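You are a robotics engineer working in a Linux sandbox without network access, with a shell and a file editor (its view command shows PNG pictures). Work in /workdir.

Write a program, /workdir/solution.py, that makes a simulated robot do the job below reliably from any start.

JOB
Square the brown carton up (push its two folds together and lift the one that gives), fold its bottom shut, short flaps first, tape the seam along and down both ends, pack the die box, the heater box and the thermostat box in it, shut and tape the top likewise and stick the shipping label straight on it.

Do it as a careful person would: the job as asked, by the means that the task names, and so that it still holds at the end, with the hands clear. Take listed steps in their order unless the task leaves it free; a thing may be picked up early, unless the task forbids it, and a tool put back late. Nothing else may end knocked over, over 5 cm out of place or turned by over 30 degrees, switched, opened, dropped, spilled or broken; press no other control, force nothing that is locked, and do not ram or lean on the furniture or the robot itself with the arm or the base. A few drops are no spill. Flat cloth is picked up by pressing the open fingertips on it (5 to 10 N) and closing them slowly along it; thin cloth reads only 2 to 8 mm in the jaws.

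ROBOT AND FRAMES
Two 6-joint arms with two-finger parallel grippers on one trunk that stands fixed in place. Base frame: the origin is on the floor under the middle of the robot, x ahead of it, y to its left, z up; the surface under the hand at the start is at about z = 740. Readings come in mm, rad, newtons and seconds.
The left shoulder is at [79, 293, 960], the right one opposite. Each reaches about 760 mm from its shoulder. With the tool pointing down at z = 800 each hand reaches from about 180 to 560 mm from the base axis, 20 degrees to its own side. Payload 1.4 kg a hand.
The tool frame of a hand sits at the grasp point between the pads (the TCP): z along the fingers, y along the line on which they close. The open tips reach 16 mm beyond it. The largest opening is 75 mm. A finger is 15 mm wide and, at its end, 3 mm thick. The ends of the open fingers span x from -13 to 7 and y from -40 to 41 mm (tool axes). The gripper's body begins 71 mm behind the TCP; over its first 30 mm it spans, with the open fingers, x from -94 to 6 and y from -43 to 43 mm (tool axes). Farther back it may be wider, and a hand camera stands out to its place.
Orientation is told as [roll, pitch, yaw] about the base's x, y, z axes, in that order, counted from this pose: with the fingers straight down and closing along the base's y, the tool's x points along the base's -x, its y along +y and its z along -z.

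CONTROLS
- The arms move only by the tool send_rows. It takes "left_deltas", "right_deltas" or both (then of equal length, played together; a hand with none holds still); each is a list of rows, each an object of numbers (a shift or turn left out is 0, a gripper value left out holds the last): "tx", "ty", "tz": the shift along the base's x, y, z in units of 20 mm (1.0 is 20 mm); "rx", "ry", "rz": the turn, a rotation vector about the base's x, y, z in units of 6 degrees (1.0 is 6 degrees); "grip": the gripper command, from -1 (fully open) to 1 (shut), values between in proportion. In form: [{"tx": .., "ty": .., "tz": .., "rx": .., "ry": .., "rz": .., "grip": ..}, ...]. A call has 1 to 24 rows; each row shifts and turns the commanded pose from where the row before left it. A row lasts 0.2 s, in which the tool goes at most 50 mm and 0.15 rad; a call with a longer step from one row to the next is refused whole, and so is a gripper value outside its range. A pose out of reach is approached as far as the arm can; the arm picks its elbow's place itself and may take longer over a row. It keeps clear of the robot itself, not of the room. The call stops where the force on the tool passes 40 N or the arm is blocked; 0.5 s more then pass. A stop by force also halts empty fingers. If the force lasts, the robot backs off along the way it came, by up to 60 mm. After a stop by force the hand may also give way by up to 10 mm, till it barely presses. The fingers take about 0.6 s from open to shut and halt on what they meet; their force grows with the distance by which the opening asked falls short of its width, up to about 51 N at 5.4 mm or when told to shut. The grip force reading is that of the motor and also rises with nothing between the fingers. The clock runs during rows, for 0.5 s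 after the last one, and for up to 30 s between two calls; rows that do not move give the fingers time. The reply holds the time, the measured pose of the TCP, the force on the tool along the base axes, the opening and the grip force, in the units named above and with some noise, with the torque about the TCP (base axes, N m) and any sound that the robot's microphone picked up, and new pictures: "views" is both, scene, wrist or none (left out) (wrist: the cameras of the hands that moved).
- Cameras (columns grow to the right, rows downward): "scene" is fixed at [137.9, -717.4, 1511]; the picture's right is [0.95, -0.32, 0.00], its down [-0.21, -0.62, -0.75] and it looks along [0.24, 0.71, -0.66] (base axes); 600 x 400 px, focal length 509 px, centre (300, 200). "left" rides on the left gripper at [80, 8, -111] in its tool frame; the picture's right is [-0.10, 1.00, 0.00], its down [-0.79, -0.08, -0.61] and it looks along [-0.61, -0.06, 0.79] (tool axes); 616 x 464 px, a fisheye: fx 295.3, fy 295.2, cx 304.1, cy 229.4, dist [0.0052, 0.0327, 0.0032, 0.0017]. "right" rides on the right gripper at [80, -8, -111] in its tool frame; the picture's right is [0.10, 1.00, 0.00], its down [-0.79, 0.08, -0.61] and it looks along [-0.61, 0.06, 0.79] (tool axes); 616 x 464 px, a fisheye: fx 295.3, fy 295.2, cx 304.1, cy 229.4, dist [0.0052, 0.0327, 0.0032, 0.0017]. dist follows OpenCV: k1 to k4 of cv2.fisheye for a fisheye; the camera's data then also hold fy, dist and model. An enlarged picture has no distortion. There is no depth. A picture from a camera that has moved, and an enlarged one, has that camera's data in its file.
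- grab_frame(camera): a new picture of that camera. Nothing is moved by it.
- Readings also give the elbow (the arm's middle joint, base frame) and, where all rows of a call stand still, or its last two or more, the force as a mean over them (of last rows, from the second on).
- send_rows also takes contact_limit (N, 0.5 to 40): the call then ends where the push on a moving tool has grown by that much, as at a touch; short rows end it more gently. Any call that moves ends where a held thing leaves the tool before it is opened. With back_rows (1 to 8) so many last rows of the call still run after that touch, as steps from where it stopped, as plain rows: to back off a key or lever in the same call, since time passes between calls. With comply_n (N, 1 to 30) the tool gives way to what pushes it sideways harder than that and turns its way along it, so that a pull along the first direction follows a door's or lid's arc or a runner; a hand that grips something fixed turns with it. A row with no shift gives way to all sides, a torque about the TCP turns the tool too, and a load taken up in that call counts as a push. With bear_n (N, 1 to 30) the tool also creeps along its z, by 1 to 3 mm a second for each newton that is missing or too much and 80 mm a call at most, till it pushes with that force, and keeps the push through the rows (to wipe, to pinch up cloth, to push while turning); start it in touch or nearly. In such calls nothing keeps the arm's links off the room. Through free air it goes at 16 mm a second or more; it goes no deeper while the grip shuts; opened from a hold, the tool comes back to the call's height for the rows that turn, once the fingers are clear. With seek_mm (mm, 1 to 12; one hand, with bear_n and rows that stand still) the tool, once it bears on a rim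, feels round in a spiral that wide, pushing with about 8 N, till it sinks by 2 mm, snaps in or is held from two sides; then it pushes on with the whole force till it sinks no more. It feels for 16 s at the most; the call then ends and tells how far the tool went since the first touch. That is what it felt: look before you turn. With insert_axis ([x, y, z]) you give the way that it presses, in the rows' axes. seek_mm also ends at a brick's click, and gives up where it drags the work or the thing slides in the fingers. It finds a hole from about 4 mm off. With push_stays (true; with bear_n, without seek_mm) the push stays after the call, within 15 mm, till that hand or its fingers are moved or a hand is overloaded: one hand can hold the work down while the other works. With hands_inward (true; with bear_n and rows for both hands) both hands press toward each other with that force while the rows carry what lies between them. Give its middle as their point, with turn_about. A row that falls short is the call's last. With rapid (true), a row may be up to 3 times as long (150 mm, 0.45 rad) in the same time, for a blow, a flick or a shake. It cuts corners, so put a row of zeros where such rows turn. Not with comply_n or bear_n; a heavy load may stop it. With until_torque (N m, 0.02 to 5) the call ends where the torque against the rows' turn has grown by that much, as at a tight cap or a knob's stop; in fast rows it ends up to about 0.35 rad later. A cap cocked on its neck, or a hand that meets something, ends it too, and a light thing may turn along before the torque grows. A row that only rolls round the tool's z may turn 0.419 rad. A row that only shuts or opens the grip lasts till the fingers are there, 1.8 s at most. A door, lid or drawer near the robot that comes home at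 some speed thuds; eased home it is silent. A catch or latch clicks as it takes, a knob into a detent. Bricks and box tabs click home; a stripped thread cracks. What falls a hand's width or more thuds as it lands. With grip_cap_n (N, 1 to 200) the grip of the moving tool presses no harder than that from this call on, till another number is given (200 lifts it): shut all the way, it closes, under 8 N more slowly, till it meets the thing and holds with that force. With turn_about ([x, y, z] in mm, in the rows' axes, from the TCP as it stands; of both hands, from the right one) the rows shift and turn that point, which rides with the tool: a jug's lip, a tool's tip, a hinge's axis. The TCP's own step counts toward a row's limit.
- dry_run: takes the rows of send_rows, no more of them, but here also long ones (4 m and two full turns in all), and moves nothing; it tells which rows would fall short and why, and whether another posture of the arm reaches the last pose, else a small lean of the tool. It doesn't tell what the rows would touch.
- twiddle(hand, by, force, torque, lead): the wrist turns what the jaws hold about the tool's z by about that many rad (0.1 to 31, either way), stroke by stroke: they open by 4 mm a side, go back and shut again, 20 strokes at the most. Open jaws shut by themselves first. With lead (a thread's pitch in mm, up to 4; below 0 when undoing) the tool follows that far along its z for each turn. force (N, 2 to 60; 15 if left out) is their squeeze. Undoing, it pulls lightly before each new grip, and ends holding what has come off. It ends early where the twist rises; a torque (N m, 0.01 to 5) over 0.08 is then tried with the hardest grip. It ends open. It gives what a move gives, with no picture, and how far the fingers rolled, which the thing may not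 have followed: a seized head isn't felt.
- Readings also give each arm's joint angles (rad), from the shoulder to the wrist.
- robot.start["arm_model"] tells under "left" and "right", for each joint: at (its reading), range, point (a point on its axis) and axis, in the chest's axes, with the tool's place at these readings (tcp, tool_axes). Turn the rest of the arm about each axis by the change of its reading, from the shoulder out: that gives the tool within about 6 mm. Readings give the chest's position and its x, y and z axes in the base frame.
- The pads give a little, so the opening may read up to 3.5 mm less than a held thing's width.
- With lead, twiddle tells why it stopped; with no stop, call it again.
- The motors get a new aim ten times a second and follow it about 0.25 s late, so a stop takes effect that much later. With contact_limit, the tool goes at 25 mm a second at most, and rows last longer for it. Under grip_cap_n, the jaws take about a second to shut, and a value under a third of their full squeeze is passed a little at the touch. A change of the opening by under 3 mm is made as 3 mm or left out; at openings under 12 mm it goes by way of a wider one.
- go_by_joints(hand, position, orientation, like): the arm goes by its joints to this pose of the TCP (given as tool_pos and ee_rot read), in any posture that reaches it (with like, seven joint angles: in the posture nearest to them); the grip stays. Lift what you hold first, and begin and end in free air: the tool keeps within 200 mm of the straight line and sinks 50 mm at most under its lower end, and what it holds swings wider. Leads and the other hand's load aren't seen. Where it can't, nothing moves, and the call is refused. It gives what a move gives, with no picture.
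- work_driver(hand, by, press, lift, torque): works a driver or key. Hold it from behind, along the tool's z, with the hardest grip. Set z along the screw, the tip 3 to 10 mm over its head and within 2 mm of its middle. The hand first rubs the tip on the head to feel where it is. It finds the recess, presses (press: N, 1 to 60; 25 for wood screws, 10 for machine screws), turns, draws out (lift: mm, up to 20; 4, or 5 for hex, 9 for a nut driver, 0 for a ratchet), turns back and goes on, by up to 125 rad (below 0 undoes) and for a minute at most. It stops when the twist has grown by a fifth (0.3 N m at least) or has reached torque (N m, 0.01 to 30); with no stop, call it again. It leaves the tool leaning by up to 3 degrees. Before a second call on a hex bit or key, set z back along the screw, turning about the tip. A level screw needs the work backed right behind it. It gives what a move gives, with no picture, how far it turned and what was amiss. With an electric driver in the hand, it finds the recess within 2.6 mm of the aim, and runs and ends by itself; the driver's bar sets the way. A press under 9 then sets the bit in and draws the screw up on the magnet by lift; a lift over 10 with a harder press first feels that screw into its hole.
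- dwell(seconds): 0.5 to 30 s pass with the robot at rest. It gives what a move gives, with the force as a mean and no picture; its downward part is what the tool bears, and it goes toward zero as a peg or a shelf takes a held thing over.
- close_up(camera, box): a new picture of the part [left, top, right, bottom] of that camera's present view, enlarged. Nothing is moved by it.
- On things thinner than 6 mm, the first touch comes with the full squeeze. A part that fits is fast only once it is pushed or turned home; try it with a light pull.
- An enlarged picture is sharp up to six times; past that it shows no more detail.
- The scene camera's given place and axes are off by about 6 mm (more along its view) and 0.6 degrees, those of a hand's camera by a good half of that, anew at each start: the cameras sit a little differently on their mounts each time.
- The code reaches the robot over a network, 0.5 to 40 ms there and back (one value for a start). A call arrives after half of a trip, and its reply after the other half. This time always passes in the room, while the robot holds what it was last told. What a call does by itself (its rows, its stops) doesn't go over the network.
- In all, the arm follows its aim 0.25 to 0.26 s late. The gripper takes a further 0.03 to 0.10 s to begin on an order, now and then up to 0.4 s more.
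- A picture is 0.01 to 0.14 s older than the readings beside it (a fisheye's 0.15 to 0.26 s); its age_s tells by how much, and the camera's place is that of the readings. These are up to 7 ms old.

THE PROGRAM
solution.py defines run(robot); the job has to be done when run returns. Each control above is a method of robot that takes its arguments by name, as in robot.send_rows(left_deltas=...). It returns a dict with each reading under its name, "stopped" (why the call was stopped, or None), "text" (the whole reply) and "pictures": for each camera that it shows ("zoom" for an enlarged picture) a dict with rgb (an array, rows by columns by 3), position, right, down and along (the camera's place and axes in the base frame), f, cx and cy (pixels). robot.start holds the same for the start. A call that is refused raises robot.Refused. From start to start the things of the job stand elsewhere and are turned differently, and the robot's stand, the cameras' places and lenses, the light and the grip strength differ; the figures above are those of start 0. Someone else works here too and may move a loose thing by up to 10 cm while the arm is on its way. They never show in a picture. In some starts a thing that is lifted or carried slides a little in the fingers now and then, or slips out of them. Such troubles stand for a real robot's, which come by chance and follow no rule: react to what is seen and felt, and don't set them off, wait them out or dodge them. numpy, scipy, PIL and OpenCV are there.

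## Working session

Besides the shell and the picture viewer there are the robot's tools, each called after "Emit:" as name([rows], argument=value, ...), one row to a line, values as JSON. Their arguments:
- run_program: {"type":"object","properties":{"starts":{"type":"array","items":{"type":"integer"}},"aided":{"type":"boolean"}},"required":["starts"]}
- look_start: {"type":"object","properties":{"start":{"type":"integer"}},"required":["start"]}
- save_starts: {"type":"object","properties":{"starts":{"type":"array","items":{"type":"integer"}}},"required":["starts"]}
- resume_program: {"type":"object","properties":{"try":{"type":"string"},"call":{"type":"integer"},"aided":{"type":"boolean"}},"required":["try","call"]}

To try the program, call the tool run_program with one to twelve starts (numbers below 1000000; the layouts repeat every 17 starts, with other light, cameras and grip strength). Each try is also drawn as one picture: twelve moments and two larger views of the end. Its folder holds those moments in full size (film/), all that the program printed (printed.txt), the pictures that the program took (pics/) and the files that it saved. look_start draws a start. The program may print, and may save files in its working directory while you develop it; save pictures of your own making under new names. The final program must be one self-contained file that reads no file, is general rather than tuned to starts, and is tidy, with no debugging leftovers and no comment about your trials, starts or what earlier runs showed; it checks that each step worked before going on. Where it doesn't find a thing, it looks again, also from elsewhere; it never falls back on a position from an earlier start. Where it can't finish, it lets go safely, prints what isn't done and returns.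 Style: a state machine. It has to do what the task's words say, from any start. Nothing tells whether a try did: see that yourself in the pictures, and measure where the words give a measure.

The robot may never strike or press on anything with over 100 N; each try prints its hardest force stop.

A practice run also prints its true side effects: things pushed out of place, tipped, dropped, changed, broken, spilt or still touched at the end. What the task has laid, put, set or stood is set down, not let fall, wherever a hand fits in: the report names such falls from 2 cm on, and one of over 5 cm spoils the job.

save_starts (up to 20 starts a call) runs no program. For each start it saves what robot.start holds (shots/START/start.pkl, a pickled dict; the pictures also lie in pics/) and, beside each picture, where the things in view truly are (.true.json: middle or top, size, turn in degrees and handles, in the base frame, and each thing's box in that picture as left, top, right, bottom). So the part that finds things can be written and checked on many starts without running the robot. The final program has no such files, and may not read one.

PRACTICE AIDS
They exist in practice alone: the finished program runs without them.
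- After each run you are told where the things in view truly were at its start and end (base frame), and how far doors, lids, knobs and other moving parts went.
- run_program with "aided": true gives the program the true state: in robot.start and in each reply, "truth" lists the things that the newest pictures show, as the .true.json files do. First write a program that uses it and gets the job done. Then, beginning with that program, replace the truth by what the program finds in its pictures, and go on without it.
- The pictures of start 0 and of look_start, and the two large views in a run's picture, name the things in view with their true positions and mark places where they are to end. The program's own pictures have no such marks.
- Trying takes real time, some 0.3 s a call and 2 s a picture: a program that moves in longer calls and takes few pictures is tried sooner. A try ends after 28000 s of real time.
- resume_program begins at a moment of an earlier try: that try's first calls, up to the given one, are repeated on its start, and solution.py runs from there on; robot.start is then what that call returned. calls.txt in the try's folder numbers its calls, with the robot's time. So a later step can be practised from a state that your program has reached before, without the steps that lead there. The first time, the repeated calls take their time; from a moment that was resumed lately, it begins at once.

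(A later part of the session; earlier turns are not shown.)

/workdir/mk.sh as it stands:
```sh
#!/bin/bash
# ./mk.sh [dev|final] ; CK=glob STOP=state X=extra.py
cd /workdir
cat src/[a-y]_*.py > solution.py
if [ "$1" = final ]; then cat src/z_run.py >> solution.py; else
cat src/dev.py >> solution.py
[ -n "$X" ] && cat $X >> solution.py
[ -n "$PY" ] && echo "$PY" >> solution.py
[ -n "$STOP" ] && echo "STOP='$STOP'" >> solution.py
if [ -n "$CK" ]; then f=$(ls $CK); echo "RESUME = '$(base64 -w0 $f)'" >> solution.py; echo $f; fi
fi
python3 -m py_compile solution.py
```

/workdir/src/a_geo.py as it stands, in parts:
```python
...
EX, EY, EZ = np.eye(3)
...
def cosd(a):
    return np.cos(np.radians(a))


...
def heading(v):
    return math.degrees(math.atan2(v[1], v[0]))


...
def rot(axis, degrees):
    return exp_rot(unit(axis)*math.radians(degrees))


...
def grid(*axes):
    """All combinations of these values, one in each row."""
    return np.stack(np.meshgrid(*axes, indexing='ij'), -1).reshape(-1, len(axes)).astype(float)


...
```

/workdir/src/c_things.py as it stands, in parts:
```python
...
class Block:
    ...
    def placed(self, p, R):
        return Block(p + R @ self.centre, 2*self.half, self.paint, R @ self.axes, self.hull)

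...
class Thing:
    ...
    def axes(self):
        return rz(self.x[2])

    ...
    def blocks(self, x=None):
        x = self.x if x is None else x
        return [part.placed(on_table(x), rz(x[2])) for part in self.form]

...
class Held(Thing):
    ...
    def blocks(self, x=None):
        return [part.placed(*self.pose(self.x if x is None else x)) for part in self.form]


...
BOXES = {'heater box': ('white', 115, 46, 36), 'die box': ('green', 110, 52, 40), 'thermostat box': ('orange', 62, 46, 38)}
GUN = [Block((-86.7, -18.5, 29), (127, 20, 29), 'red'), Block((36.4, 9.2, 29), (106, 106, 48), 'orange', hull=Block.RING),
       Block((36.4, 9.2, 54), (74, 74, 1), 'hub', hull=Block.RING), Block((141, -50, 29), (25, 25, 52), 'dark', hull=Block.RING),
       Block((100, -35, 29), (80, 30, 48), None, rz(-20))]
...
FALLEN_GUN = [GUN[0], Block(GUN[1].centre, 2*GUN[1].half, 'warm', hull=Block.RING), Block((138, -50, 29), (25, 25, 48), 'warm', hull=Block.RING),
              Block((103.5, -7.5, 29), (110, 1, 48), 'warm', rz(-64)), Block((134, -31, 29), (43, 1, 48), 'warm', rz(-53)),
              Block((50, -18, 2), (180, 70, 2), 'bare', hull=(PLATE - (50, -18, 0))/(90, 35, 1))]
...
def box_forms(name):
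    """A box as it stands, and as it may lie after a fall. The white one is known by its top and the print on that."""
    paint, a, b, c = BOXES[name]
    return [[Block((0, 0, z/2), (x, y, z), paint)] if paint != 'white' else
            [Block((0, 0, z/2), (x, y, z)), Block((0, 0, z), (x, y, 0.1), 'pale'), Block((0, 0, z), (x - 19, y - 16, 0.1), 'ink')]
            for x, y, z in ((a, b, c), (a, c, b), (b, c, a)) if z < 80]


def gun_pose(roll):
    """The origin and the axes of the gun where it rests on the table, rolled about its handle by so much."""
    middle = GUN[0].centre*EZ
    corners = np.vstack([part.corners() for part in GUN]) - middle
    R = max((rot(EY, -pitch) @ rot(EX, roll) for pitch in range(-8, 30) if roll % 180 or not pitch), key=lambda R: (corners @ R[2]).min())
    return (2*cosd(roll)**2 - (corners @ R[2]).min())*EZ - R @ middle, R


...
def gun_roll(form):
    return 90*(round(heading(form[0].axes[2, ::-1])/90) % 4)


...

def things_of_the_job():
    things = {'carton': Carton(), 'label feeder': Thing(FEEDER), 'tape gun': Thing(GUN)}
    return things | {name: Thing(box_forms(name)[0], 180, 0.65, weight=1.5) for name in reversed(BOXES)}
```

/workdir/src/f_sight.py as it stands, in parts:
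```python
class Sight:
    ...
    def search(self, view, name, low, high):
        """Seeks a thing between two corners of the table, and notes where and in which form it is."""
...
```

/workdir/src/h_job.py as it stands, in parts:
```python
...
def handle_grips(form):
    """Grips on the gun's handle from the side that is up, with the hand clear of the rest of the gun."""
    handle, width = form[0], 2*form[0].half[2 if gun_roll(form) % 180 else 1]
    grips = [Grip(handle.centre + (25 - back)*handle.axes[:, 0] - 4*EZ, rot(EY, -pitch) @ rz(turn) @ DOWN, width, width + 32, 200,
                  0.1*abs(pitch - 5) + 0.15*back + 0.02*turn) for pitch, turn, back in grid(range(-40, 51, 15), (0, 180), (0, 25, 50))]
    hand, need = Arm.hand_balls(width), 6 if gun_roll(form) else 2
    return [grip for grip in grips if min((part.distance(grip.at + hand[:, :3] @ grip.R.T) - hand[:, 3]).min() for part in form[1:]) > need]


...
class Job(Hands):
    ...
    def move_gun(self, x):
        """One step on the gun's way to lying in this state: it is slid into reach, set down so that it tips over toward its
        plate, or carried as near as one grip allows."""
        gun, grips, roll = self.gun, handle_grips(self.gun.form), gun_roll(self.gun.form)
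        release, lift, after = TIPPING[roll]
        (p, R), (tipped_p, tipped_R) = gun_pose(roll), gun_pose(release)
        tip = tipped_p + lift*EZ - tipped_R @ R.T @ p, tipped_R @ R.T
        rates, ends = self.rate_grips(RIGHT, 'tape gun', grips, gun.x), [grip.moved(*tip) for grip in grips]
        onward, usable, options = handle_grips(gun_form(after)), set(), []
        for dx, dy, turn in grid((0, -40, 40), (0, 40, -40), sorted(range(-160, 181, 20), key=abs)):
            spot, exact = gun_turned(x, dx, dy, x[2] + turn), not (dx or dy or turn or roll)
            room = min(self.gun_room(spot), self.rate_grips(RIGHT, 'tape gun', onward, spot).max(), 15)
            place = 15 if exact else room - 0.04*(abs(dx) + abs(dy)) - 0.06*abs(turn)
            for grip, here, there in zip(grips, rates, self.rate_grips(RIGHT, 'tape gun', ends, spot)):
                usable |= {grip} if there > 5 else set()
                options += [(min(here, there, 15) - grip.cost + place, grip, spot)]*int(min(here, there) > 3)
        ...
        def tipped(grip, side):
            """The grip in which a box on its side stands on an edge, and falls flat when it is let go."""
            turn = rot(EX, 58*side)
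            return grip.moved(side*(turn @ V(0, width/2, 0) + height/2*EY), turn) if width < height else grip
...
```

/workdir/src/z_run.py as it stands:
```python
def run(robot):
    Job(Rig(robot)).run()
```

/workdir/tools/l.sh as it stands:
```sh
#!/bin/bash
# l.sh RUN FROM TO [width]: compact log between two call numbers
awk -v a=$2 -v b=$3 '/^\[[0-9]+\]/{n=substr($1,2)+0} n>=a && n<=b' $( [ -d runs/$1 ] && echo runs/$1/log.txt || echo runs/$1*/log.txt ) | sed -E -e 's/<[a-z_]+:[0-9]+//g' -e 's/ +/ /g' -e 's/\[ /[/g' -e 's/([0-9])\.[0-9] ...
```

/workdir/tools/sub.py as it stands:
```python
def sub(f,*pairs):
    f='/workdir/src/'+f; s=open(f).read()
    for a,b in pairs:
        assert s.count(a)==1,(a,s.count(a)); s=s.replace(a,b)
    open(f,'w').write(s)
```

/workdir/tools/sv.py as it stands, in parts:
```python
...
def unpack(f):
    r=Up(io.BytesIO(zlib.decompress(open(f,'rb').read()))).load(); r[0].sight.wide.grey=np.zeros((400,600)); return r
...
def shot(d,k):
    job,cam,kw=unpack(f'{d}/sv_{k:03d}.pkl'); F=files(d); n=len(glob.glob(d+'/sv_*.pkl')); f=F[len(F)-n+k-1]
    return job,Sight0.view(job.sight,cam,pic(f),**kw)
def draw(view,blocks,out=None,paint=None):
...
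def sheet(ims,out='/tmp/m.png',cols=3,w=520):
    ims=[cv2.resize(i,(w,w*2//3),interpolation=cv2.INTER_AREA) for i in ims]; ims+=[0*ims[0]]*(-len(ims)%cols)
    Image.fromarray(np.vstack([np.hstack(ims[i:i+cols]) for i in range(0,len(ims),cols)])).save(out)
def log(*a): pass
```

Emit:
run_program(starts=[21,22,30,8], aided=true)

```text
start 21: the program ran to its end; ended at 949 s after 515 calls; force stops 0; side effects: none; picture: runs/102_start21/film.png
truly, at the start (base frame, mm): brown carton middle [420.0, -60.0, 742.0], turned -78.0 degrees; die box middle [342.0, 129.0, 760.0], turned -169.0 degrees; brown carton inside top [377.0, -69.0, 813.0], turned -78.0 degrees; heater box middle [417.0, 369.0, 758.0], turned -17.0 degrees; thermostat box middle [333.0, 237.0, 759.0], turned 17.0 degrees; shipping label middle [516.0, 141.0, 815.0], turned -75.0 degrees; brown carton left bottom flap middle [334.0, -47.0, 748.0], turned to 0.0 degrees (shut 90.0, open 0.0); brown carton front bottom flap middle [336.0, -78.0, 742.0], turned to 0.0 degrees (shut 90.0, open 0.0); brown carton left wall middle [414.0, -31.0, 748.0], turned to 2.0 degrees (shut 90.0, open 0.0); brown carton back bottom flap middle [364.0, -215.0, 751.0], turned to 0.0 degrees (shut 90.0, open 0.0); brown carton back wall middle [449.0, -197.0, 751.0], turned to 178.0 degrees (shut 90.0, open 0.0); brown carton left top flap middle [495.0, -14.0, 748.0], turned to 0.0 degrees (shut 90.0, open 0.0); brown carton right bottom flap middle [374.0, -243.0, 744.0], turned to -0.0 degrees (shut 90.0, open 0.0); brown carton front top flap middle [505.0, -43.0, 742.0], turned to 0.0 degrees (shut 90.0, open 0.0); brown carton back top flap middle [533.0, -180.0, 751.0], turned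 to 0.0 degrees (shut 90.0, open 0.0); brown carton right top flap middle [536.0, -210.0, 744.0], turned to -0.0 degrees (shut 90.0, open 0.0)
truly, at the end (base frame, mm): brown carton middle [441.0, -47.0, 861.0], turned 121.0 degrees; die box middle [540.0, 317.0, 760.0], turned -105.0 degrees; brown carton inside top [379.0, -84.0, 906.0], turned 121.0 degrees; heater box middle [417.0, 369.0, 758.0], turned -17.0 degrees; thermostat box middle [337.0, 275.0, 759.0], turned 16.0 degrees; shipping label middle [516.0, 141.0, 815.0], turned -75.0 degrees; brown carton back wall middle [317.0, -120.0, 861.0], turned to 91.0 degrees (shut 90.0, open 0.0); brown carton back bottom flap middle [347.0, -101.0, 912.0], turned to 89.8 degrees (shut 90.0, open 0.0); brown carton left bottom flap middle [414.0, -139.0, 908.0], turned to 90.0 degrees (shut 90.0, open 0.0); brown carton back top flap middle [317.0, -119.0, 775.0], turned to 1.0 degrees (shut 90.0, open 0.0); brown carton left wall middle [432.0, -170.0, 861.0], turned to 89.0 degrees (shut 90.0, open 0.0); brown carton front bottom flap middle [410.0, -65.0, 912.0], turned to 90.3 degrees (shut 90.0, open 0.0); brown carton right wall middle [326.0, 4.0, 861.0], turned to 89.0 degrees (shut 90.0, open 0.0); brown carton left top flap middle [432.0, -170.0, 779.0], turned to -0.0 degrees (shut 90.0, open 0.0); brown carton right top flap middle [326.0, 4.0, 779.0], turned to 0.0 degrees (shut 90.0, open 0.0); label feeder middle [541.0, 148.0, 777.0], turned -75.0 degrees
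truly, parts that move: brown carton left bottom flap turns from 90 (shut) to 0 (open) degrees: 0 at the start, 0 to 141 on the way, 90 at the end; brown carton front bottom flap turns from 90 (shut) to 0 (open) degrees: 0 at the start, -0.5 to 90.4 on the way, 90.3 at the end; brown carton left wall turns from 90 (shut) to 0 (open) degrees: 2 at the start, 2 to 135 on the way, 89 at the end; brown carton back bottom flap turns from 90 (shut) to 0 (open) degrees: 0 at the start, -1 to 90.3 on the way, 89.8 at the end; brown carton back wall turns from 90 (shut) to 0 (open) degrees: 178 at the start, 45 to 178 on the way, 91 at the end; brown carton left top flap turns from 90 (shut) to 0 (open) degrees: 0 at the start, 0 to 0 on the way, -0 at the end; brown carton right bottom flap turns from 90 (shut) to 0 (open) degrees: -0 at the start, -0 to 139.4 on the way, 90 at the end; brown carton front top flap turns from 90 (shut) to 0 (open) degrees: 0 at the start, -1.6 to 2.7 on the way, 0.9 at the end
make room: the left hand was stopped: stopped in row 1 (left hand): the held thing left the tool; the commanded pose is now the measured one
tape end: the right hand was stopped: stopped in row 23 (right hand): the held thing left the tool; the commanded pose is now the measured one
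ready gun: can't find the tape gun
ready gun: can't find the tape gun
ready gun: can't find the tape gun
ready gun: can't find the tape gun
ready gun: can't find the tape gun
Not done: tape the bottom, pack the boxes, shut the top, tape the top, stick the label on straight, put the tape gun back
calls 515 t 949

start 22: the program ran to its end; ended at 870 s after 560 calls; force stops 0; side effects: sc heater is still touched; picture: runs/102_start22/film.png
truly, at the start (base frame, mm): brown carton middle [368.0, -143.0, 742.0], turned -84.0 degrees; die box middle [306.0, 45.0, 760.0], turned 86.0 degrees; brown carton inside top [323.0, -148.0, 813.0], turned -84.0 degrees; heater box middle [242.0, 207.0, 758.0], turned 63.0 degrees; thermostat box middle [463.0, 58.0, 759.0], turned -14.0 degrees; shipping label middle [462.0, 190.0, 815.0], turned -101.0 degrees; brown carton left bottom flap middle [282.0, -122.0, 748.0], turned to 0.0 degrees (shut 90.0, open 0.0); brown carton left wall middle [364.0, -113.0, 748.0], turned to 2.0 degrees (shut 90.0, open 0.0); brown carton front bottom flap middle [282.0, -152.0, 742.0], turned to 0.0 degrees (shut 90.0, open 0.0); brown carton left top flap middle [446.0, -103.0, 748.0], turned to 0.0 degrees (shut 90.0, open 0.0); brown carton front top flap middle [454.0, -133.0, 742.0], turned to 0.0 degrees (shut 90.0, open 0.0); brown carton back bottom flap middle [298.0, -291.0, 751.0], turned to 0.0 degrees (shut 90.0, open 0.0); label feeder middle [488.0, 185.0, 777.0], turned -101.0 degrees; brown carton back wall middle [384.0, -282.0, 751.0], turned to 178.0 degrees (shut 90.0, open 0.0); brown carton back top flap middle [469.0, -272.0, 751.0], turned to 0.0 degrees (shut 90.0, open 0.0); leaflet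 middle [716.0, -250.0, 873.0], turned -87.0 degrees
truly, at the end (base frame, mm): brown carton middle [333.0, -44.0, 792.0], turned 46.0 degrees; die box middle [442.0, -91.0, 767.0], turned 44.0 degrees; brown carton inside top [385.0, -94.0, 748.0], turned 46.0 degrees; heater box middle [245.0, 205.0, 784.0], turned 64.0 degrees; thermostat box middle [464.0, 68.0, 759.0], turned -4.0 degrees; shipping label middle [462.0, 190.0, 815.0], turned -101.0 degrees; label feeder middle [488.0, 185.0, 777.0], turned -101.0 degrees; brown carton front top flap middle [332.0, -44.0, 879.0], turned to -0.9 degrees (shut 90.0, open 0.0); brown carton front bottom flap middle [359.0, -69.0, 742.0], turned to 90.0 degrees (shut 90.0, open 0.0); brown carton right wall middle [455.0, -20.0, 792.0], turned to 89.5 degrees (shut 90.0, open 0.0); brown carton back top flap middle [437.0, -142.0, 879.0], turned to 0.9 degrees (shut 90.0, open 0.0); brown carton right top flap middle [455.0, -20.0, 875.0], turned to 0.9 degrees (shut 90.0, open 0.0); brown carton right bottom flap middle [431.0, -46.0, 745.0], turned to 89.7 degrees (shut 90.0, open 0.0); brown carton left top flap middle [316.0, -167.0, 875.0], turned to 1.4 degrees (shut 90.0, open 0.0); red tape gun middle [423.0, -561.0, 769.0], turned 41.0 degrees; brown carton left bottom flap middle [339.0, -141.0, 745.0], turned to 89.7 degrees (shut 90.0, open 0.0)
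truly, parts that move: brown carton left bottom flap turns from 90 (shut) to 0 (open) degrees: 0 at the start, 0 to 141.4 on the way, 89.7 at the end; brown carton left wall turns from 90 (shut) to 0 (open) degrees: 2 at the start, 2 to 135 on the way, 89.5 at the end; brown carton front bottom flap turns from 90 (shut) to 0 (open) degrees: 0 at the start, 0 to 90.4 on the way, 90 at the end; brown carton left top flap turns from 90 (shut) to 0 (open) degrees: 0 at the start, 0 to 1.7 on the way, 1.4 at the end; brown carton front top flap turns from 90 (shut) to 0 (open) degrees: 0 at the start, -1 to 3.5 on the way, -0.9 at the end; brown carton back bottom flap turns from 90 (shut) to 0 (open) degrees: 0 at the start, 0 to 90.3 on the way, 90 at the end; brown carton back wall turns from 90 (shut) to 0 (open) degrees: 178 at the start, 45 to 178 on the way, 90.5 at the end; brown carton back top flap turns from 90 (shut) to 0 (open) degrees: 0 at the start, 0 to 4.3 on the way, 0.9 at the end
square up: the carton doesn't open
tape end: the left and right hand was stopped: stopped in row 2 (right hand): the arm was blocked; the commanded pose is now the measured one
check tape: the tape isn't on the seam
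ready box: no free way for the left arm
ready box: no free way for the left arm
ready box: no free way for the left arm
Not done: pack the boxes, shut the top, tape the top, stick the label on straight, put the tape gun back
calls 560 t 870

start 30: the program ran to its end; ended at 832 s after 454 calls; force stops 0; side effects: none; picture: runs/102_start30/film.png
truly, at the start (base frame, mm): brown carton middle [409.0, -108.0, 742.0], turned -75.0 degrees; die box middle [382.0, 92.0, 760.0], turned -169.0 degrees; brown carton inside top [366.0, -120.0, 813.0], turned -75.0 degrees; heater box middle [477.0, 218.0, 758.0], turned 117.0 degrees; thermostat box middle [521.0, 88.0, 759.0], turned -83.0 degrees; shipping label middle [693.0, 125.0, 815.0], turned -100.0 degrees; brown carton left bottom flap middle [322.0, -100.0, 748.0], turned to 0.0 degrees (shut 90.0, open 0.0); brown carton front bottom flap middle [326.0, -130.0, 742.0], turned to 0.0 degrees (shut 90.0, open 0.0); brown carton left wall middle [402.0, -79.0, 748.0], turned to 2.0 degrees (shut 90.0, open 0.0); brown carton back bottom flap middle [362.0, -265.0, 751.0], turned to 0.0 degrees (shut 90.0, open 0.0); brown carton left top flap middle [481.0, -58.0, 748.0], turned to 0.0 degrees (shut 90.0, open 0.0); brown carton back wall middle [445.0, -243.0, 751.0], turned to 178.0 degrees (shut 90.0, open 0.0); brown carton front top flap middle [493.0, -86.0, 742.0], turned to 0.0 degrees (shut 90.0, open 0.0); brown carton back top flap middle [529.0, -221.0, 751.0], turned to 0.0 degrees (shut 90.0, open 0.0); label feeder middle [719.0, 121.0, 777.0], turned -100.0 degrees
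truly, at the end (base frame, mm): brown carton middle [375.0, -169.0, 861.0], turned -41.0 degrees; die box middle [364.0, 238.0, 760.0], turned 105.0 degrees; brown carton inside top [423.0, -115.0, 906.0], turned -41.0 degrees; heater box middle [477.0, 218.0, 758.0], turned 117.0 degrees; thermostat box middle [545.0, 296.0, 759.0], turned 91.0 degrees; shipping label middle [693.0, 125.0, 815.0], turned -100.0 degrees; red tape gun middle [496.0, -486.0, 769.0], turned 40.0 degrees; brown carton right wall middle [501.0, -184.0, 861.0], turned to 88.0 degrees (shut 90.0, open 0.0); brown carton right top flap middle [500.0, -184.0, 779.0], turned to 1.1 degrees (shut 90.0, open 0.0); brown carton front top flap middle [373.0, -171.0, 775.0], turned to -3.6 degrees (shut 90.0, open 0.0); brown carton right bottom flap middle [475.0, -159.0, 909.0], turned to 88.4 degrees (shut 90.0, open 0.0); brown carton left bottom flap middle [374.0, -73.0, 909.0], turned to 87.7 degrees (shut 90.0, open 0.0); brown carton back bottom flap middle [455.0, -85.0, 933.0], turned to 53.8 degrees (shut 90.0, open 0.0); brown carton front bottom flap middle [390.0, -152.0, 940.0], turned to 37.6 degrees (shut 90.0, open 0.0)
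truly, parts that move: brown carton left bottom flap turns from 90 (shut) to 0 (open) degrees: 0 at the start, 0 to 141.1 on the way, 87.7 at the end; brown carton front bottom flap turns from 90 (shut) to 0 (open) degrees: 0 at the start, 0 to 91 on the way, 37.6 at the end; brown carton left wall turns from 90 (shut) to 0 (open) degrees: 2 at the start, 2 to 135 on the way, 88 at the end; brown carton back bottom flap turns from 90 (shut) to 0 (open) degrees: 0 at the start, -19.7 to 91.3 on the way, 53.8 at the end; brown carton left top flap turns from 90 (shut) to 0 (open) degrees: 0 at the start, -1.5 to 0 on the way, -1.1 at the end; brown carton back wall turns from 90 (shut) to 0 (open) degrees: 178 at the start, 45 to 178 on the way, 92 at the end; brown carton front top flap turns from 90 (shut) to 0 (open) degrees: 0 at the start, -9.1 to 8.1 on the way, -3.6 at the end; brown carton back top flap turns from 90 (shut) to 0 (open) degrees: 0 at the start, -1.4 to 19.7 on the way, 8.5 at the end
fold long flap: the flap doesn't give
fold long flap: the flap doesn't give
fold long flap: the flap doesn't give
fold long flap: the flap doesn't go down
fold long flap: the flap doesn't go down
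tape end: the hand doesn't get down to the tape gun
check tape: the tape isn't on the seam
Not done: tape the bottom, pack the boxes, shut the top, tape the top, stick the label on straight, put the tape gun back
calls 454 t 832

start 8: the program ran to its end; ended at 1322 s after 855 calls; force stops 0; side effects: none; picture: runs/102_start8/film.png
truly, at the start (base frame, mm): brown carton middle [412.0, -149.0, 742.0], turned -93.0 degrees; die box middle [450.0, 51.0, 760.0], turned 145.0 degrees; brown carton inside top [367.0, -146.0, 813.0], turned -93.0 degrees; heater box middle [411.0, 180.0, 758.0], turned 82.0 degrees; thermostat box middle [645.0, 18.0, 759.0], turned 116.0 degrees; shipping label middle [587.0, 185.0, 815.0], turned -90.0 degrees; brown carton left bottom flap middle [331.0, -114.0, 748.0], turned to 0.0 degrees (shut 90.0, open 0.0); brown carton front bottom flap middle [326.0, -144.0, 742.0], turned to 0.0 degrees (shut 90.0, open 0.0); brown carton left wall middle [413.0, -119.0, 748.0], turned to 2.0 degrees (shut 90.0, open 0.0); brown carton back bottom flap middle [318.0, -284.0, 751.0], turned to 0.0 degrees (shut 90.0, open 0.0); brown carton left top flap middle [496.0, -124.0, 748.0], turned to 0.0 degrees (shut 90.0, open 0.0); brown carton back wall middle [404.0, -289.0, 751.0], turned to 178.0 degrees (shut 90.0, open 0.0); brown carton front top flap middle [498.0, -154.0, 742.0], turned to 0.0 degrees (shut 90.0, open 0.0); brown carton back top flap middle [490.0, -293.0, 751.0], turned to 0.0 degrees (shut 90.0, open 0.0); label feeder middle [613.0, 185.0, 777.0], turned -90.0 degrees
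truly, at the end (base frame, mm): brown carton middle [495.0, -123.0, 792.0], turned -89.0 degrees; shipping label middle [401.0, -124.0, 845.0], turned -179.0 degrees; red tape gun middle [537.0, -556.0, 769.0], turned 28.0 degrees; brown carton right wall middle [425.0, -226.0, 792.0], turned to 89.3 degrees (shut 90.0, open 0.0); brown carton right top flap middle [424.0, -190.0, 839.0], turned to 90.0 degrees (shut 90.0, open 0.0)
truly, parts that move: brown carton left bottom flap turns from 90 (shut) to 0 (open) degrees: 0 at the start, 0 to 140.1 on the way, 89.7 at the end; brown carton front bottom flap turns from 90 (shut) to 0 (open) degrees: 0 at the start, 0 to 90.3 on the way, 90 at the end; brown carton left wall turns from 90 (shut) to 0 (open) degrees: 2 at the start, 2 to 135 on the way, 89.3 at the end; brown carton back bottom flap turns from 90 (shut) to 0 (open) degrees: 0 at the start, 0 to 90.3 on the way, 90 at the end; brown carton left top flap turns from 90 (shut) to 0 (open) degrees: 0 at the start, 0 to 138.5 on the way, 90 at the end; brown carton back wall turns from 90 (shut) to 0 (open) degrees: 178 at the start, 45 to 178 on the way, 90.7 at the end; brown carton front top flap turns from 90 (shut) to 0 (open) degrees: 0 at the start, -1.6 to 90.3 on the way, 90.3 at the end; brown carton back top flap turns from 90 (shut) to 0 (open) degrees: 0 at the start, 0 to 90.3 on the way, 90.3 at the end
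ready gun: the hand doesn't get down to the tape gun
The job is done.
calls 855 t 1322
```

```bash
cd /workdir; grep -n -E "===|TROUBLE" runs/102_start21/log.txt | tail -22 | cut -c1-110; python3 tools/foldstat.py 102 l | cut -c1-220
```

```text
155:=== stand_up call 129 t229
174:=== fold_short_flap call 144 t254
206:=== fold_short_flap call 171 t293
222:=== crease_short_flaps call 184 t309
236:=== fold_long_flap call 196 t347
268:=== fold_long_flap call 223 t386
287:=== tape_end call 239 t408
373:=== check_tape call 309 t512
378:=== tape_end call 311 t515
427:TROUBLE the right hand was stopped: stopped in row 23 (right hand): the held thing left the tool; the comm
428:=== ready_gun call 351 t578
446:=== ready_gun call 366 t606
477:TROUBLE can't find the tape gun ['ready_gun:1808', 'find_gun:1795']
478:=== ready_gun call 395 t673
510:TROUBLE can't find the tape gun ['ready_gun:1808', 'find_gun:1795']
511:=== ready_gun call 425 t746
543:TROUBLE can't find the tape gun ['ready_gun:1808', 'find_gun:1795']
544:=== ready_gun call 455 t815
576:TROUBLE can't find the tape gun ['ready_gun:1808', 'find_gun:1795']
577:=== ready_gun call 485 t882
609:TROUBLE can't find the tape gun ['ready_gun:1808', 'find_gun:1795']
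610:=== ready_gun call 515 t949
102_21 B l(27,59 F7,3 b-7) l(36,52 F6,3 b-7) l(43,44 F7,4 b-7) 
102_22 B l(26,61 F8,4 b-5) l(39,51 F7,4 b-5) l(43,46 F6,4 b-5) 
102_30 B l(21,54 F8,4 b-4) l(22,50 F9,5 b-4) l(21,43 F10,5 b-2) JAM
102_30 B l(22,56 F8,4 b-1) l(22,49 F7,4 b0) l(21,41 F8,5 b2) JAM
102_30 B l(21,54 F8,3 b0) l(21,50 F7,4 b0) l(21,42 F8,5 b3) JAM
102_30 B l(23,56 F7,5 b-2) l(24,53 F7,4 b-1) l(31,46 F9,6 b-1) JAM
102_30 B l(75,40 F2,2 b-18) l(91,30 F1,1 b-21) l(91,26 F1,2 b-21) JAM
102_30 B l(66,38 F2,1 b-10) l(69,31 F3,2 b-10) l(70,26 F1,2 b-10) 
102_8 B l(27,55 F7,3 b-3) l(31,51 F6,5 b-3) l(41,46 F5,5 b-3) 
102_8 T l(24,49 F8,3 b-1) l(32,46 F7,5 b-1) l(41,40 F6,6 b-1) 
```

View /workdir/runs/102_start21/film.png

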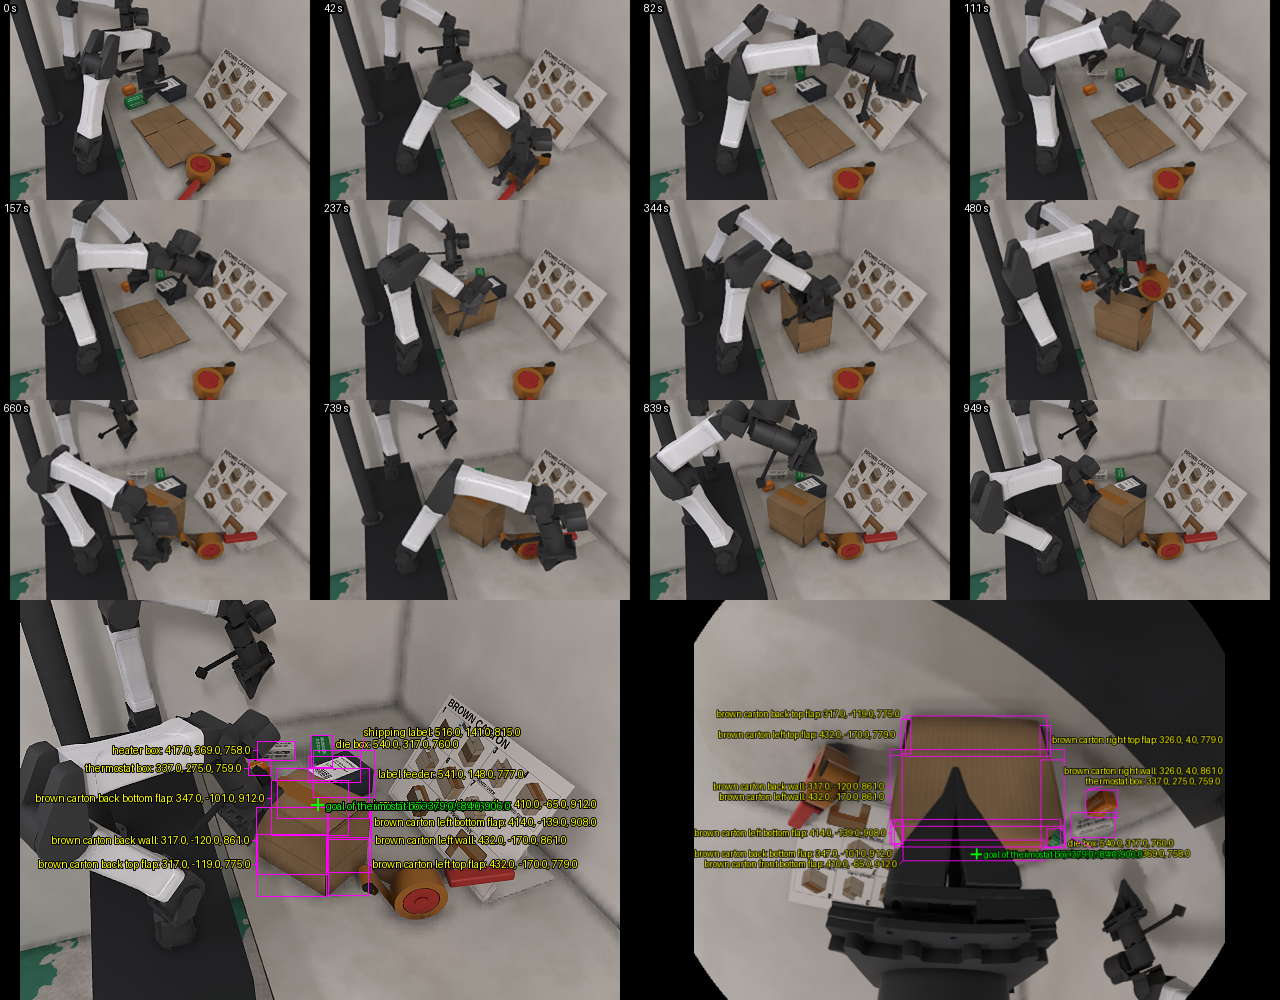

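```bash
cd /workdir && tools/l.sh 102_start21 342 368 150 | grep -v -E "^ *$" | cut -c1-150; cat > /tmp/a.py <<'EOF'
exec(open('/workdir/tools/sv.py').read())
d='runs/102_start21'; import re
L=open(d+'/log.txt').read(); ks=[int(k) for n,k in re.findall(r'\[(\d+)\] pic#(\d+)',L) if 351<int(n)<372]; print(ks)
ims=[]
for k in ks[:6]:
    job,v=shot(d,k); j2=unpack(f'{d}/sv_{k+1:03d}.pkl')[0]; g=j2.things['tape gun']; print(k,gun_roll(g.form),g.x)
    ims.append(draw(v,g.blocks()))
sheet(ims,cols=3,w=520)
EOF
python3 /tmp/a.py
```

```text
[342] pic#76 right C[454,-75,861]y137t90 fb=90 kb=90 lb=90 lw=89 rb=90
 RECHECK tape gun x=[438 -484 44] err=[0 -5 0] m0 s0 n123
[344] t564 grasp:1499 | r [396 -555 787] e[1 -2 -2] r0 F[0 0 -2] g52
[345] t565 grasp:1499 | r [387 -543 784] e[-7 9 -6] r2 F[2 -3 -2] g52
[346] t566 grasp:1499 | r [398 -557 793] e[2 -4 2] r1 F[0 0 -1] g52
[347] t567 grasp:1500 | r [407 -546 769] e[0 -4 3] r1 F[-1 0 2] g52
[348] t570 grasp:1505 | r [413 -539 755] e[0 -3 3] r1 F[-1 -2 5] g22
[349] t571 take:1519 | r [402 -541 786] e[-3 1 -7] r1 F[2 -2 -5] g22
[350] t572 tape_end:2101 | l [364 -92 991] e[-2 -2 2] r1 F[3 -3 1] g0
[351] TEXT ['stopped in row 23 (right hand): the held thing left the tool; the commanded pose is now the measured one']
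[351] t578 tape_end:2101 | r [527 -322 1069] e[0 0 0] r0 F[0 -1 -1] g0
TROUBLE the right hand was stopped: stopped in row 23 (right hand): the held thing left the tool; the commanded pose is now the measured one ['tape_en
=== ready_gun call 351 t578
[352] t580 let_go:1555 | r [511 -322 1072] e[-15 0 3] r3 F[0 0 -1] g52
[353] t582 back_off:1586 | l [323 -45 1063] e[0 5 -9] r2 F[-1 1 -3] g0 | r [419 -352 1158] e[-27 4 18] r2 F[0 1 -1] g52
 REALIGN {'right'}
[355] pic#77 scene C[440,-48,861]y121t90 fb=90 kb=90 lb=90 lw=89 rb=90
 LOCATE tape gun x=[589 -322 159] err=?
[356] t594 drag:1733<ready | r [552 -312 928] e[-2 -3 31] r2 F[0 -1 0] g0
[357] pic#78 right C[440,-48,861]y121t90 fb=90 kb=90 lb=90 lw=89 rb=90
 RECHECK tape gun x=[590 -321 157] err=[1 -2 -2 ] m0 s0 n57
[359] t597 drag:1735<ready | r [555 -308 860] e[1 0 -1] r0 F[2 -1 1] g0
[360] t598 drag:1735<ready | r [551 -308 859] e[-3 0 -2] r1 F[2 0 -1] g0
[361] t599 drag:1735<ready | r [555 -310 860] e[0 -1 -1] r0 F[-2 -1 -2] g0
[362] t600 drag:1736<ready | r [556 -308 848] e[1 0 1] r0 F[-2 0 2] g0
[363] t601 press:1295<bring_gun | r [555 -309 847] e[0 0 0] r0 F[-2 0 10] g0
[364] t602 press:1298<bring_gun | r [555 -309 847] e[0 0 0 ] r0 F[-3 0 9] g0
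[365] t604 drag:1738<ready | r [445 -302 817] e[-33 6 -29] r9 F[3 -1 0] g0
[366] t606 drag:1740<ready | r [484 -306 897] e[4 2 0] r1 F[0 1 -2] g0
=== ready_gun call 366 t606
[367] pic#79 scene C[440,-48,861]y121t90 fb=90 kb=90 lb=90 lw=89 rb=90
[368] pic#80 scene C[440,-48,861]y121t90 fb=90 kb=90 lb=90 lw=89 rb=90
[77, 78, 79, 80, 81, 82]
77 270 [ 589.2 -322.1  159.4]
78 270 [ 514.6 -320.6  157. ]
79 270 [ 514.6 -320.6  157. ]
80 270 [ 514.6 -320.6  157. ]
81 270 [ 514.6 -320.6  157. ]
82 270 [ 514.6 -320.6  157. ]
```

View /tmp/m.png

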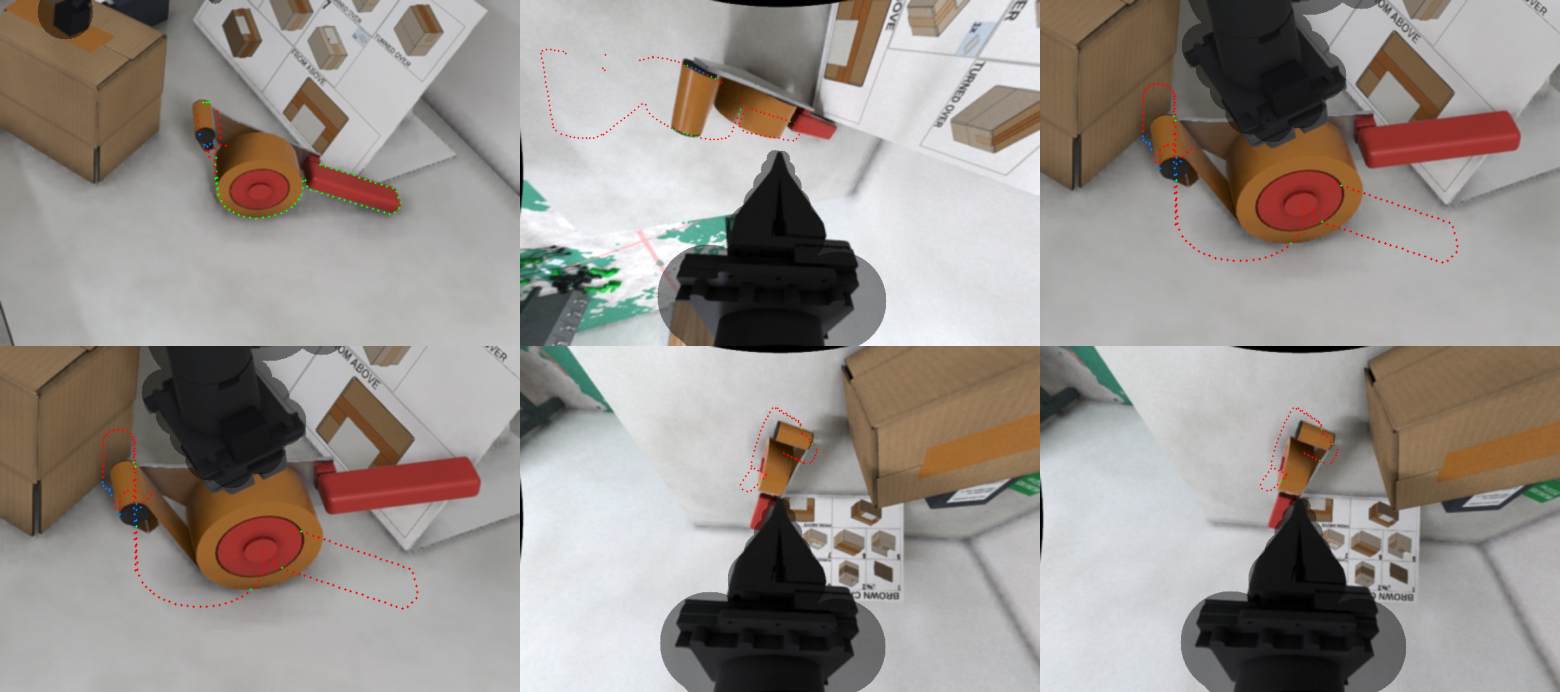

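```bash
cd /workdir && cat > /tmp/e2.py <<'EOF'
exec(open('tools/sub.py').read())
s=open('src/c_things.py').read()
def cut(a,b):
    i=s.index(a); j=s.index(b,i); return s[i:j]
sub('c_things.py',
(cut("def gun_pose(roll):","def things_of_the_job"),
'''def gun_form(roll, rock=0):
    """The gun where it rests on the table, rolled about its handle: on its plate (0), or after a fall on its roller (90), under
    its plate (180) or on its back (270). There it may also have rocked forward on its roll."""
    middle = GUN[0].centre*EZ
    corners = np.vstack([part.corners() for part in GUN]) - middle
    R = max((rot(EY, -pitch) @ rot(EX, roll) for pitch in range(-8, 30) if roll % 180 or not pitch), key=lambda R: (corners @ R[2]).min())
    axle = (2*cosd(roll)**2 - (corners @ R[2]).min())*EZ + R @ (GUN[1].centre - middle)
    R = rot(EY, rock) @ R
    return [part.placed(axle - R @ GUN[1].centre, R) for part in FALLEN_GUN] if roll else GUN


def gun_roll(form):
    return 90*(round(heading(form[0].axes[2, ::-1])/90) % 4)


def fallen_forms(name):
    return box_forms(name) if name in BOXES else [gun_form(roll) for roll in (0, 90, 180)] + [gun_form(270, rock) for rock in range(0, 72, 5)]


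'''))
sub('h_job.py',
("""        (p, R), (tipped_p, tipped_R) = gun_pose(roll), gun_pose(release)
        tip = tipped_p + lift*EZ - tipped_R @ R.T @ p, tipped_R @ R.T
""","""        handle, tipped = gun.form[0], gun_form(release)[0]
        tip = tipped.centre + lift*EZ - tipped.axes @ handle.axes.T @ handle.centre, tipped.axes @ handle.axes.T
"""),
("grid(range(-40, 51, 15), (0, 180), (0, 25, 50))","grid(range(-55, 51, 15), (0, 180), (0, 25, 50))"))
EOF
python3 /tmp/e2.py; cat > /tmp/a.py <<'EOF'
exec(open('/workdir/tools/sv.py').read())
d='runs/102_start21'
ims=[]
for k in (77,79,81,84,85,86):
    job,v=shot(d,k); g=job.things['tape gun']; g.forms=fallen_forms('tape gun'); t0=time.time()
    r=job.sight.search(v,'tape gun',g.x[:2]-150,g.x[:2]+150); print(k,r,gun_roll(g.form),np.degrees(np.arcsin(g.form[0].axes[2,0])).round(),g.x,f'{time.time()-t0:.0f}s')
    ims.append(draw(v,g.blocks()))
sheet(ims,cols=3,w=440)
EOF
python3 /tmp/a.py
```

```text
77 True 270 22.0 [ 589.2 -322.1  159.4] 6s
79 True 270 -8.0 [ 569.3 -314.   162.8] 6s
81 True 270 -8.0 [ 575.9 -310.4  166.3] 8s
84 False 270 22.0 [ 514.6 -320.6  157. ] 6s
85 True 270 -8.0 [ 568.8 -313.2  162.3] 5s
86 False 270 22.0 [ 514.6 -320.6  157. ] 6s
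```

View /tmp/m.png

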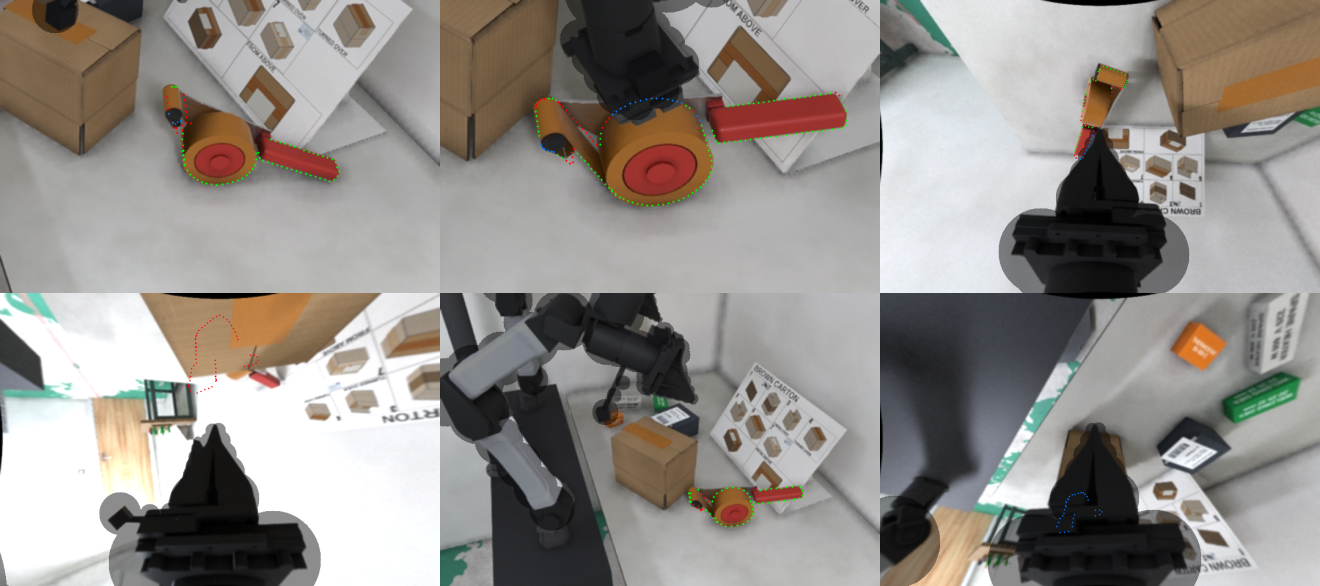

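```bash
cd /workdir && cat > /tmp/p_gun.py <<'EOF'
def patch(job):
    job.gun=job.things['tape gun']
    if not hasattr(job,'gun_place'): job.gun_place=job.gun.x.copy()
    if job.gun.forms: job.gun.forms=fallen_forms('tape gun')
EOF
CK='runs/102_start21/ck_0366_ready_gun.pkl' STOP=check_tape X=/tmp/p_gun.py PY="MAXT=4" ./mk.sh; tools/l.sh 102_start30 222 250 165 | grep -v -E "LOCATE|clamp"
```

```text
runs/102_start21/ck_0366_ready_gun.pkl
[222] t384 fold:1477 | l [456 -86 961] e[11 9 1] r3 F[6 4 4] g0 | r [363 -178 897] e[0 0 1 ] r0 F[-6 -4 1] g0
[223] t386 fold:1477 | l [456 -87 953] e[18 15 0] r5 F[7 5 5] g0 | r [362 -180 897] e[0 -1 0] r1 F[-6 -5 1] g0
[224] t387 fold:1477 | l [455 -84 934] e[21 21 -8] r6 F[6 7 8] g0 | r [359 -182 895] e[-2 -3 -1] r1 F[-6 -6 0] g0
[225] t388 fold:1477 | l [454 -86 933] e[24 24 2] r6 F[6 8 16] g0 | r [359 -183 894] e[-3 -4 -1] r2 F[-6 -6 1] g0
TROUBLE the flap doesn't give ['fold_long_flap:2074', 'fold:1478', 'expect:30']
=== crease_short_flaps call 225 t388
[226] t390 back_off:1586 | l [433 -48 1021] e[-1 -1 -2] r1 F[-1 -1 -2] g0 | r [320 -201 986] e[1 0 2] r1 F[0 2 -2] g0
[227] pic#53 scene C[353,-184,861]y-40t90 fb=48 lb=88 lw=88 rb=85
[230] pic#54 left C[353,-184,861]y-40t90 fb=48 lb=88 lw=88 rb=85
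[231] pic#55 right C[353,-184,861]y-40t90 fb=48 lb=88 lw=88 rb=85
 RECHECK carton x=[401 -134 -40 88 0 0 0 0] err=[0 -3 0 ] m0 s0 n237
[238] t413 make_way:761<shift_car | r [392 -431 1156] e[-2 0 0] r0 F[0 0 -2] g0
[239] pic#56 scene C[347,-119,861]y-91t90 fb=48 lb=88 lw=87 rb=84
[240] t417 crease_short_flaps:2060 | l [418 -51 999] e[0 1 1] r1 F[-4 3 -4] g0 | r [418 -198 994] e[0 -1 -3] r1 F[0 0 2] g0
[241] pic#57 left C[347,-119,861]y-91t90 fb=48 lb=88 lw=87 rb=84
[242] pic#58 right C[347,-119,861]y-91t90 fb=48 lb=88 lw=87 rb=84
 RECHECK carton x=[418 -124 -91 88 0 0 0 0] err=[-1 -1 0] m0 s0 n188
[244] t419 crease_short_flaps:2062 | l [425 -57 976] e[6 -4 8] r2 F[-1 0 -2] g0
[245] t420 crease_short_flaps:2062 | l [418 -52 969] e[-1 0 0] r0 F[1 -1 0] g0
[245] t420 crease_short_flaps:2062 | l [418 -52 969] e[-1 0 0] r0 F[1 -1 0] g0 | r [417 -195 968] e[0 1 0] r0 F[0 0 2] g0
[246] t423 crease_short_flaps:2064 | l [451 -81 894] e[32 -13 31] r9 F[-2 1 12] g0 | r [431 -182 876] e[13 -1 13] r4 F[1 0 8] g0
[248] t451 crease_short_flaps:2066 | l [418 -71 925] e[0 3 -2] r1 F[-4 3 -1] g0 | r [412 -177 923] e[-5 -2 -4] r1 F[0 0 -2] g0
[249] t452 crease_short_flaps:2067 | l [419 -53 1001] e[0 -1 2] r1 F[-4 3 -3] g0 | r [418 -197 999] e[0 0 0] r1 F[0 0 -2] g0
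=== fold_long_flap call 249 t452
[250] pic#59 scene C[325,-92,861]y-106t90 fb=53 kb=-9 lb=89 lw=88 rb=85
```

Emit:
resume_program(try="102_start21", call=366, aided=true)

```text
start 21: the program ran to its end; ended at 749 s after 56 calls; force stops 0; side effects: none; picture: runs/103_start21/film.png
truly, at the start (base frame, mm): brown carton middle [420.0, -60.0, 742.0], turned -78.0 degrees; die box middle [342.0, 129.0, 760.0], turned -169.0 degrees; brown carton inside top [377.0, -69.0, 813.0], turned -78.0 degrees; heater box middle [417.0, 369.0, 758.0], turned -17.0 degrees; thermostat box middle [333.0, 237.0, 759.0], turned 17.0 degrees; shipping label middle [516.0, 141.0, 815.0], turned -75.0 degrees; brown carton left bottom flap middle [334.0, -47.0, 748.0], turned to 0.0 degrees (shut 90.0, open 0.0); brown carton front bottom flap middle [336.0, -78.0, 742.0], turned to 0.0 degrees (shut 90.0, open 0.0); brown carton left wall middle [414.0, -31.0, 748.0], turned to 2.0 degrees (shut 90.0, open 0.0); brown carton back bottom flap middle [364.0, -215.0, 751.0], turned to 0.0 degrees (shut 90.0, open 0.0); brown carton back wall middle [449.0, -197.0, 751.0], turned to 178.0 degrees (shut 90.0, open 0.0); brown carton left top flap middle [495.0, -14.0, 748.0], turned to 0.0 degrees (shut 90.0, open 0.0); brown carton right bottom flap middle [374.0, -243.0, 744.0], turned to -0.0 degrees (shut 90.0, open 0.0); brown carton front top flap middle [505.0, -43.0, 742.0], turned to 0.0 degrees (shut 90.0, open 0.0); brown carton back top flap middle [533.0, -180.0, 751.0], turned to 0.0 degrees (shut 90.0, open 0.0); brown carton right top flap middle [536.0, -210.0, 744.0], turned to -0.0 degrees (shut 90.0, open 0.0)
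truly, at the end (base frame, mm): brown carton middle [440.0, -48.0, 861.0], turned 121.0 degrees; die box middle [540.0, 317.0, 760.0], turned -105.0 degrees; brown carton inside top [379.0, -86.0, 906.0], turned 121.0 degrees; heater box middle [417.0, 369.0, 758.0], turned -17.0 degrees; thermostat box middle [337.0, 275.0, 759.0], turned 16.0 degrees; shipping label middle [516.0, 141.0, 815.0], turned -75.0 degrees; red tape gun middle [567.0, -307.0, 807.0], turned 171.0 degrees; leaflet middle [757.0, -117.0, 873.0], turned -86.0 degrees; brown carton back bottom flap middle [347.0, -102.0, 912.0], turned to 89.8 degrees (shut 90.0, open 0.0); brown carton front bottom flap middle [410.0, -67.0, 912.0], turned to 90.3 degrees (shut 90.0, open 0.0); brown carton left wall middle [431.0, -172.0, 861.0], turned to 89.0 degrees (shut 90.0, open 0.0); brown carton left top flap middle [431.0, -172.0, 779.0], turned to -0.0 degrees (shut 90.0, open 0.0); brown carton left bottom flap middle [413.0, -141.0, 908.0], turned to 90.0 degrees (shut 90.0, open 0.0); brown carton back wall middle [316.0, -121.0, 861.0], turned to 91.0 degrees (shut 90.0, open 0.0); brown carton front top flap middle [440.0, -49.0, 775.0], turned to 0.9 degrees (shut 90.0, open 0.0); brown carton back top flap middle [317.0, -120.0, 775.0], turned to 1.1 degrees (shut 90.0, open 0.0)
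truly, parts that move: brown carton left bottom flap turns from 90 (shut) to 0 (open) degrees: 0 at the start, 0 to 141 on the way, 90 at the end; brown carton front bottom flap turns from 90 (shut) to 0 (open) degrees: 0 at the start, -0.5 to 90.4 on the way, 90.3 at the end; brown carton left wall turns from 90 (shut) to 0 (open) degrees: 2 at the start, 2 to 135 on the way, 89 at the end; brown carton back bottom flap turns from 90 (shut) to 0 (open) degrees: 0 at the start, -1 to 90.3 on the way, 89.8 at the end; brown carton back wall turns from 90 (shut) to 0 (open) degrees: 178 at the start, 45 to 178 on the way, 91 at the end; brown carton left top flap turns from 90 (shut) to 0 (open) degrees: 0 at the start, 0 to 0 on the way, -0 at the end; brown carton right bottom flap turns from 90 (shut) to 0 (open) degrees: -0 at the start, -0 to 139.4 on the way, 90 at the end; brown carton front top flap turns from 90 (shut) to 0 (open) degrees: 0 at the start, -1.6 to 2.7 on the way, 0.9 at the end
ready gun: the tape gun isn't in the fingers
ready gun: the tape gun isn't in the fingers
ready gun: the tape gun isn't in the fingers
ready gun: the tape gun isn't in the fingers
Not done: tape the bottom, pack the boxes, shut the top, tape the top, stick the label on straight, put the tape gun back
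calls 422 t 749
```

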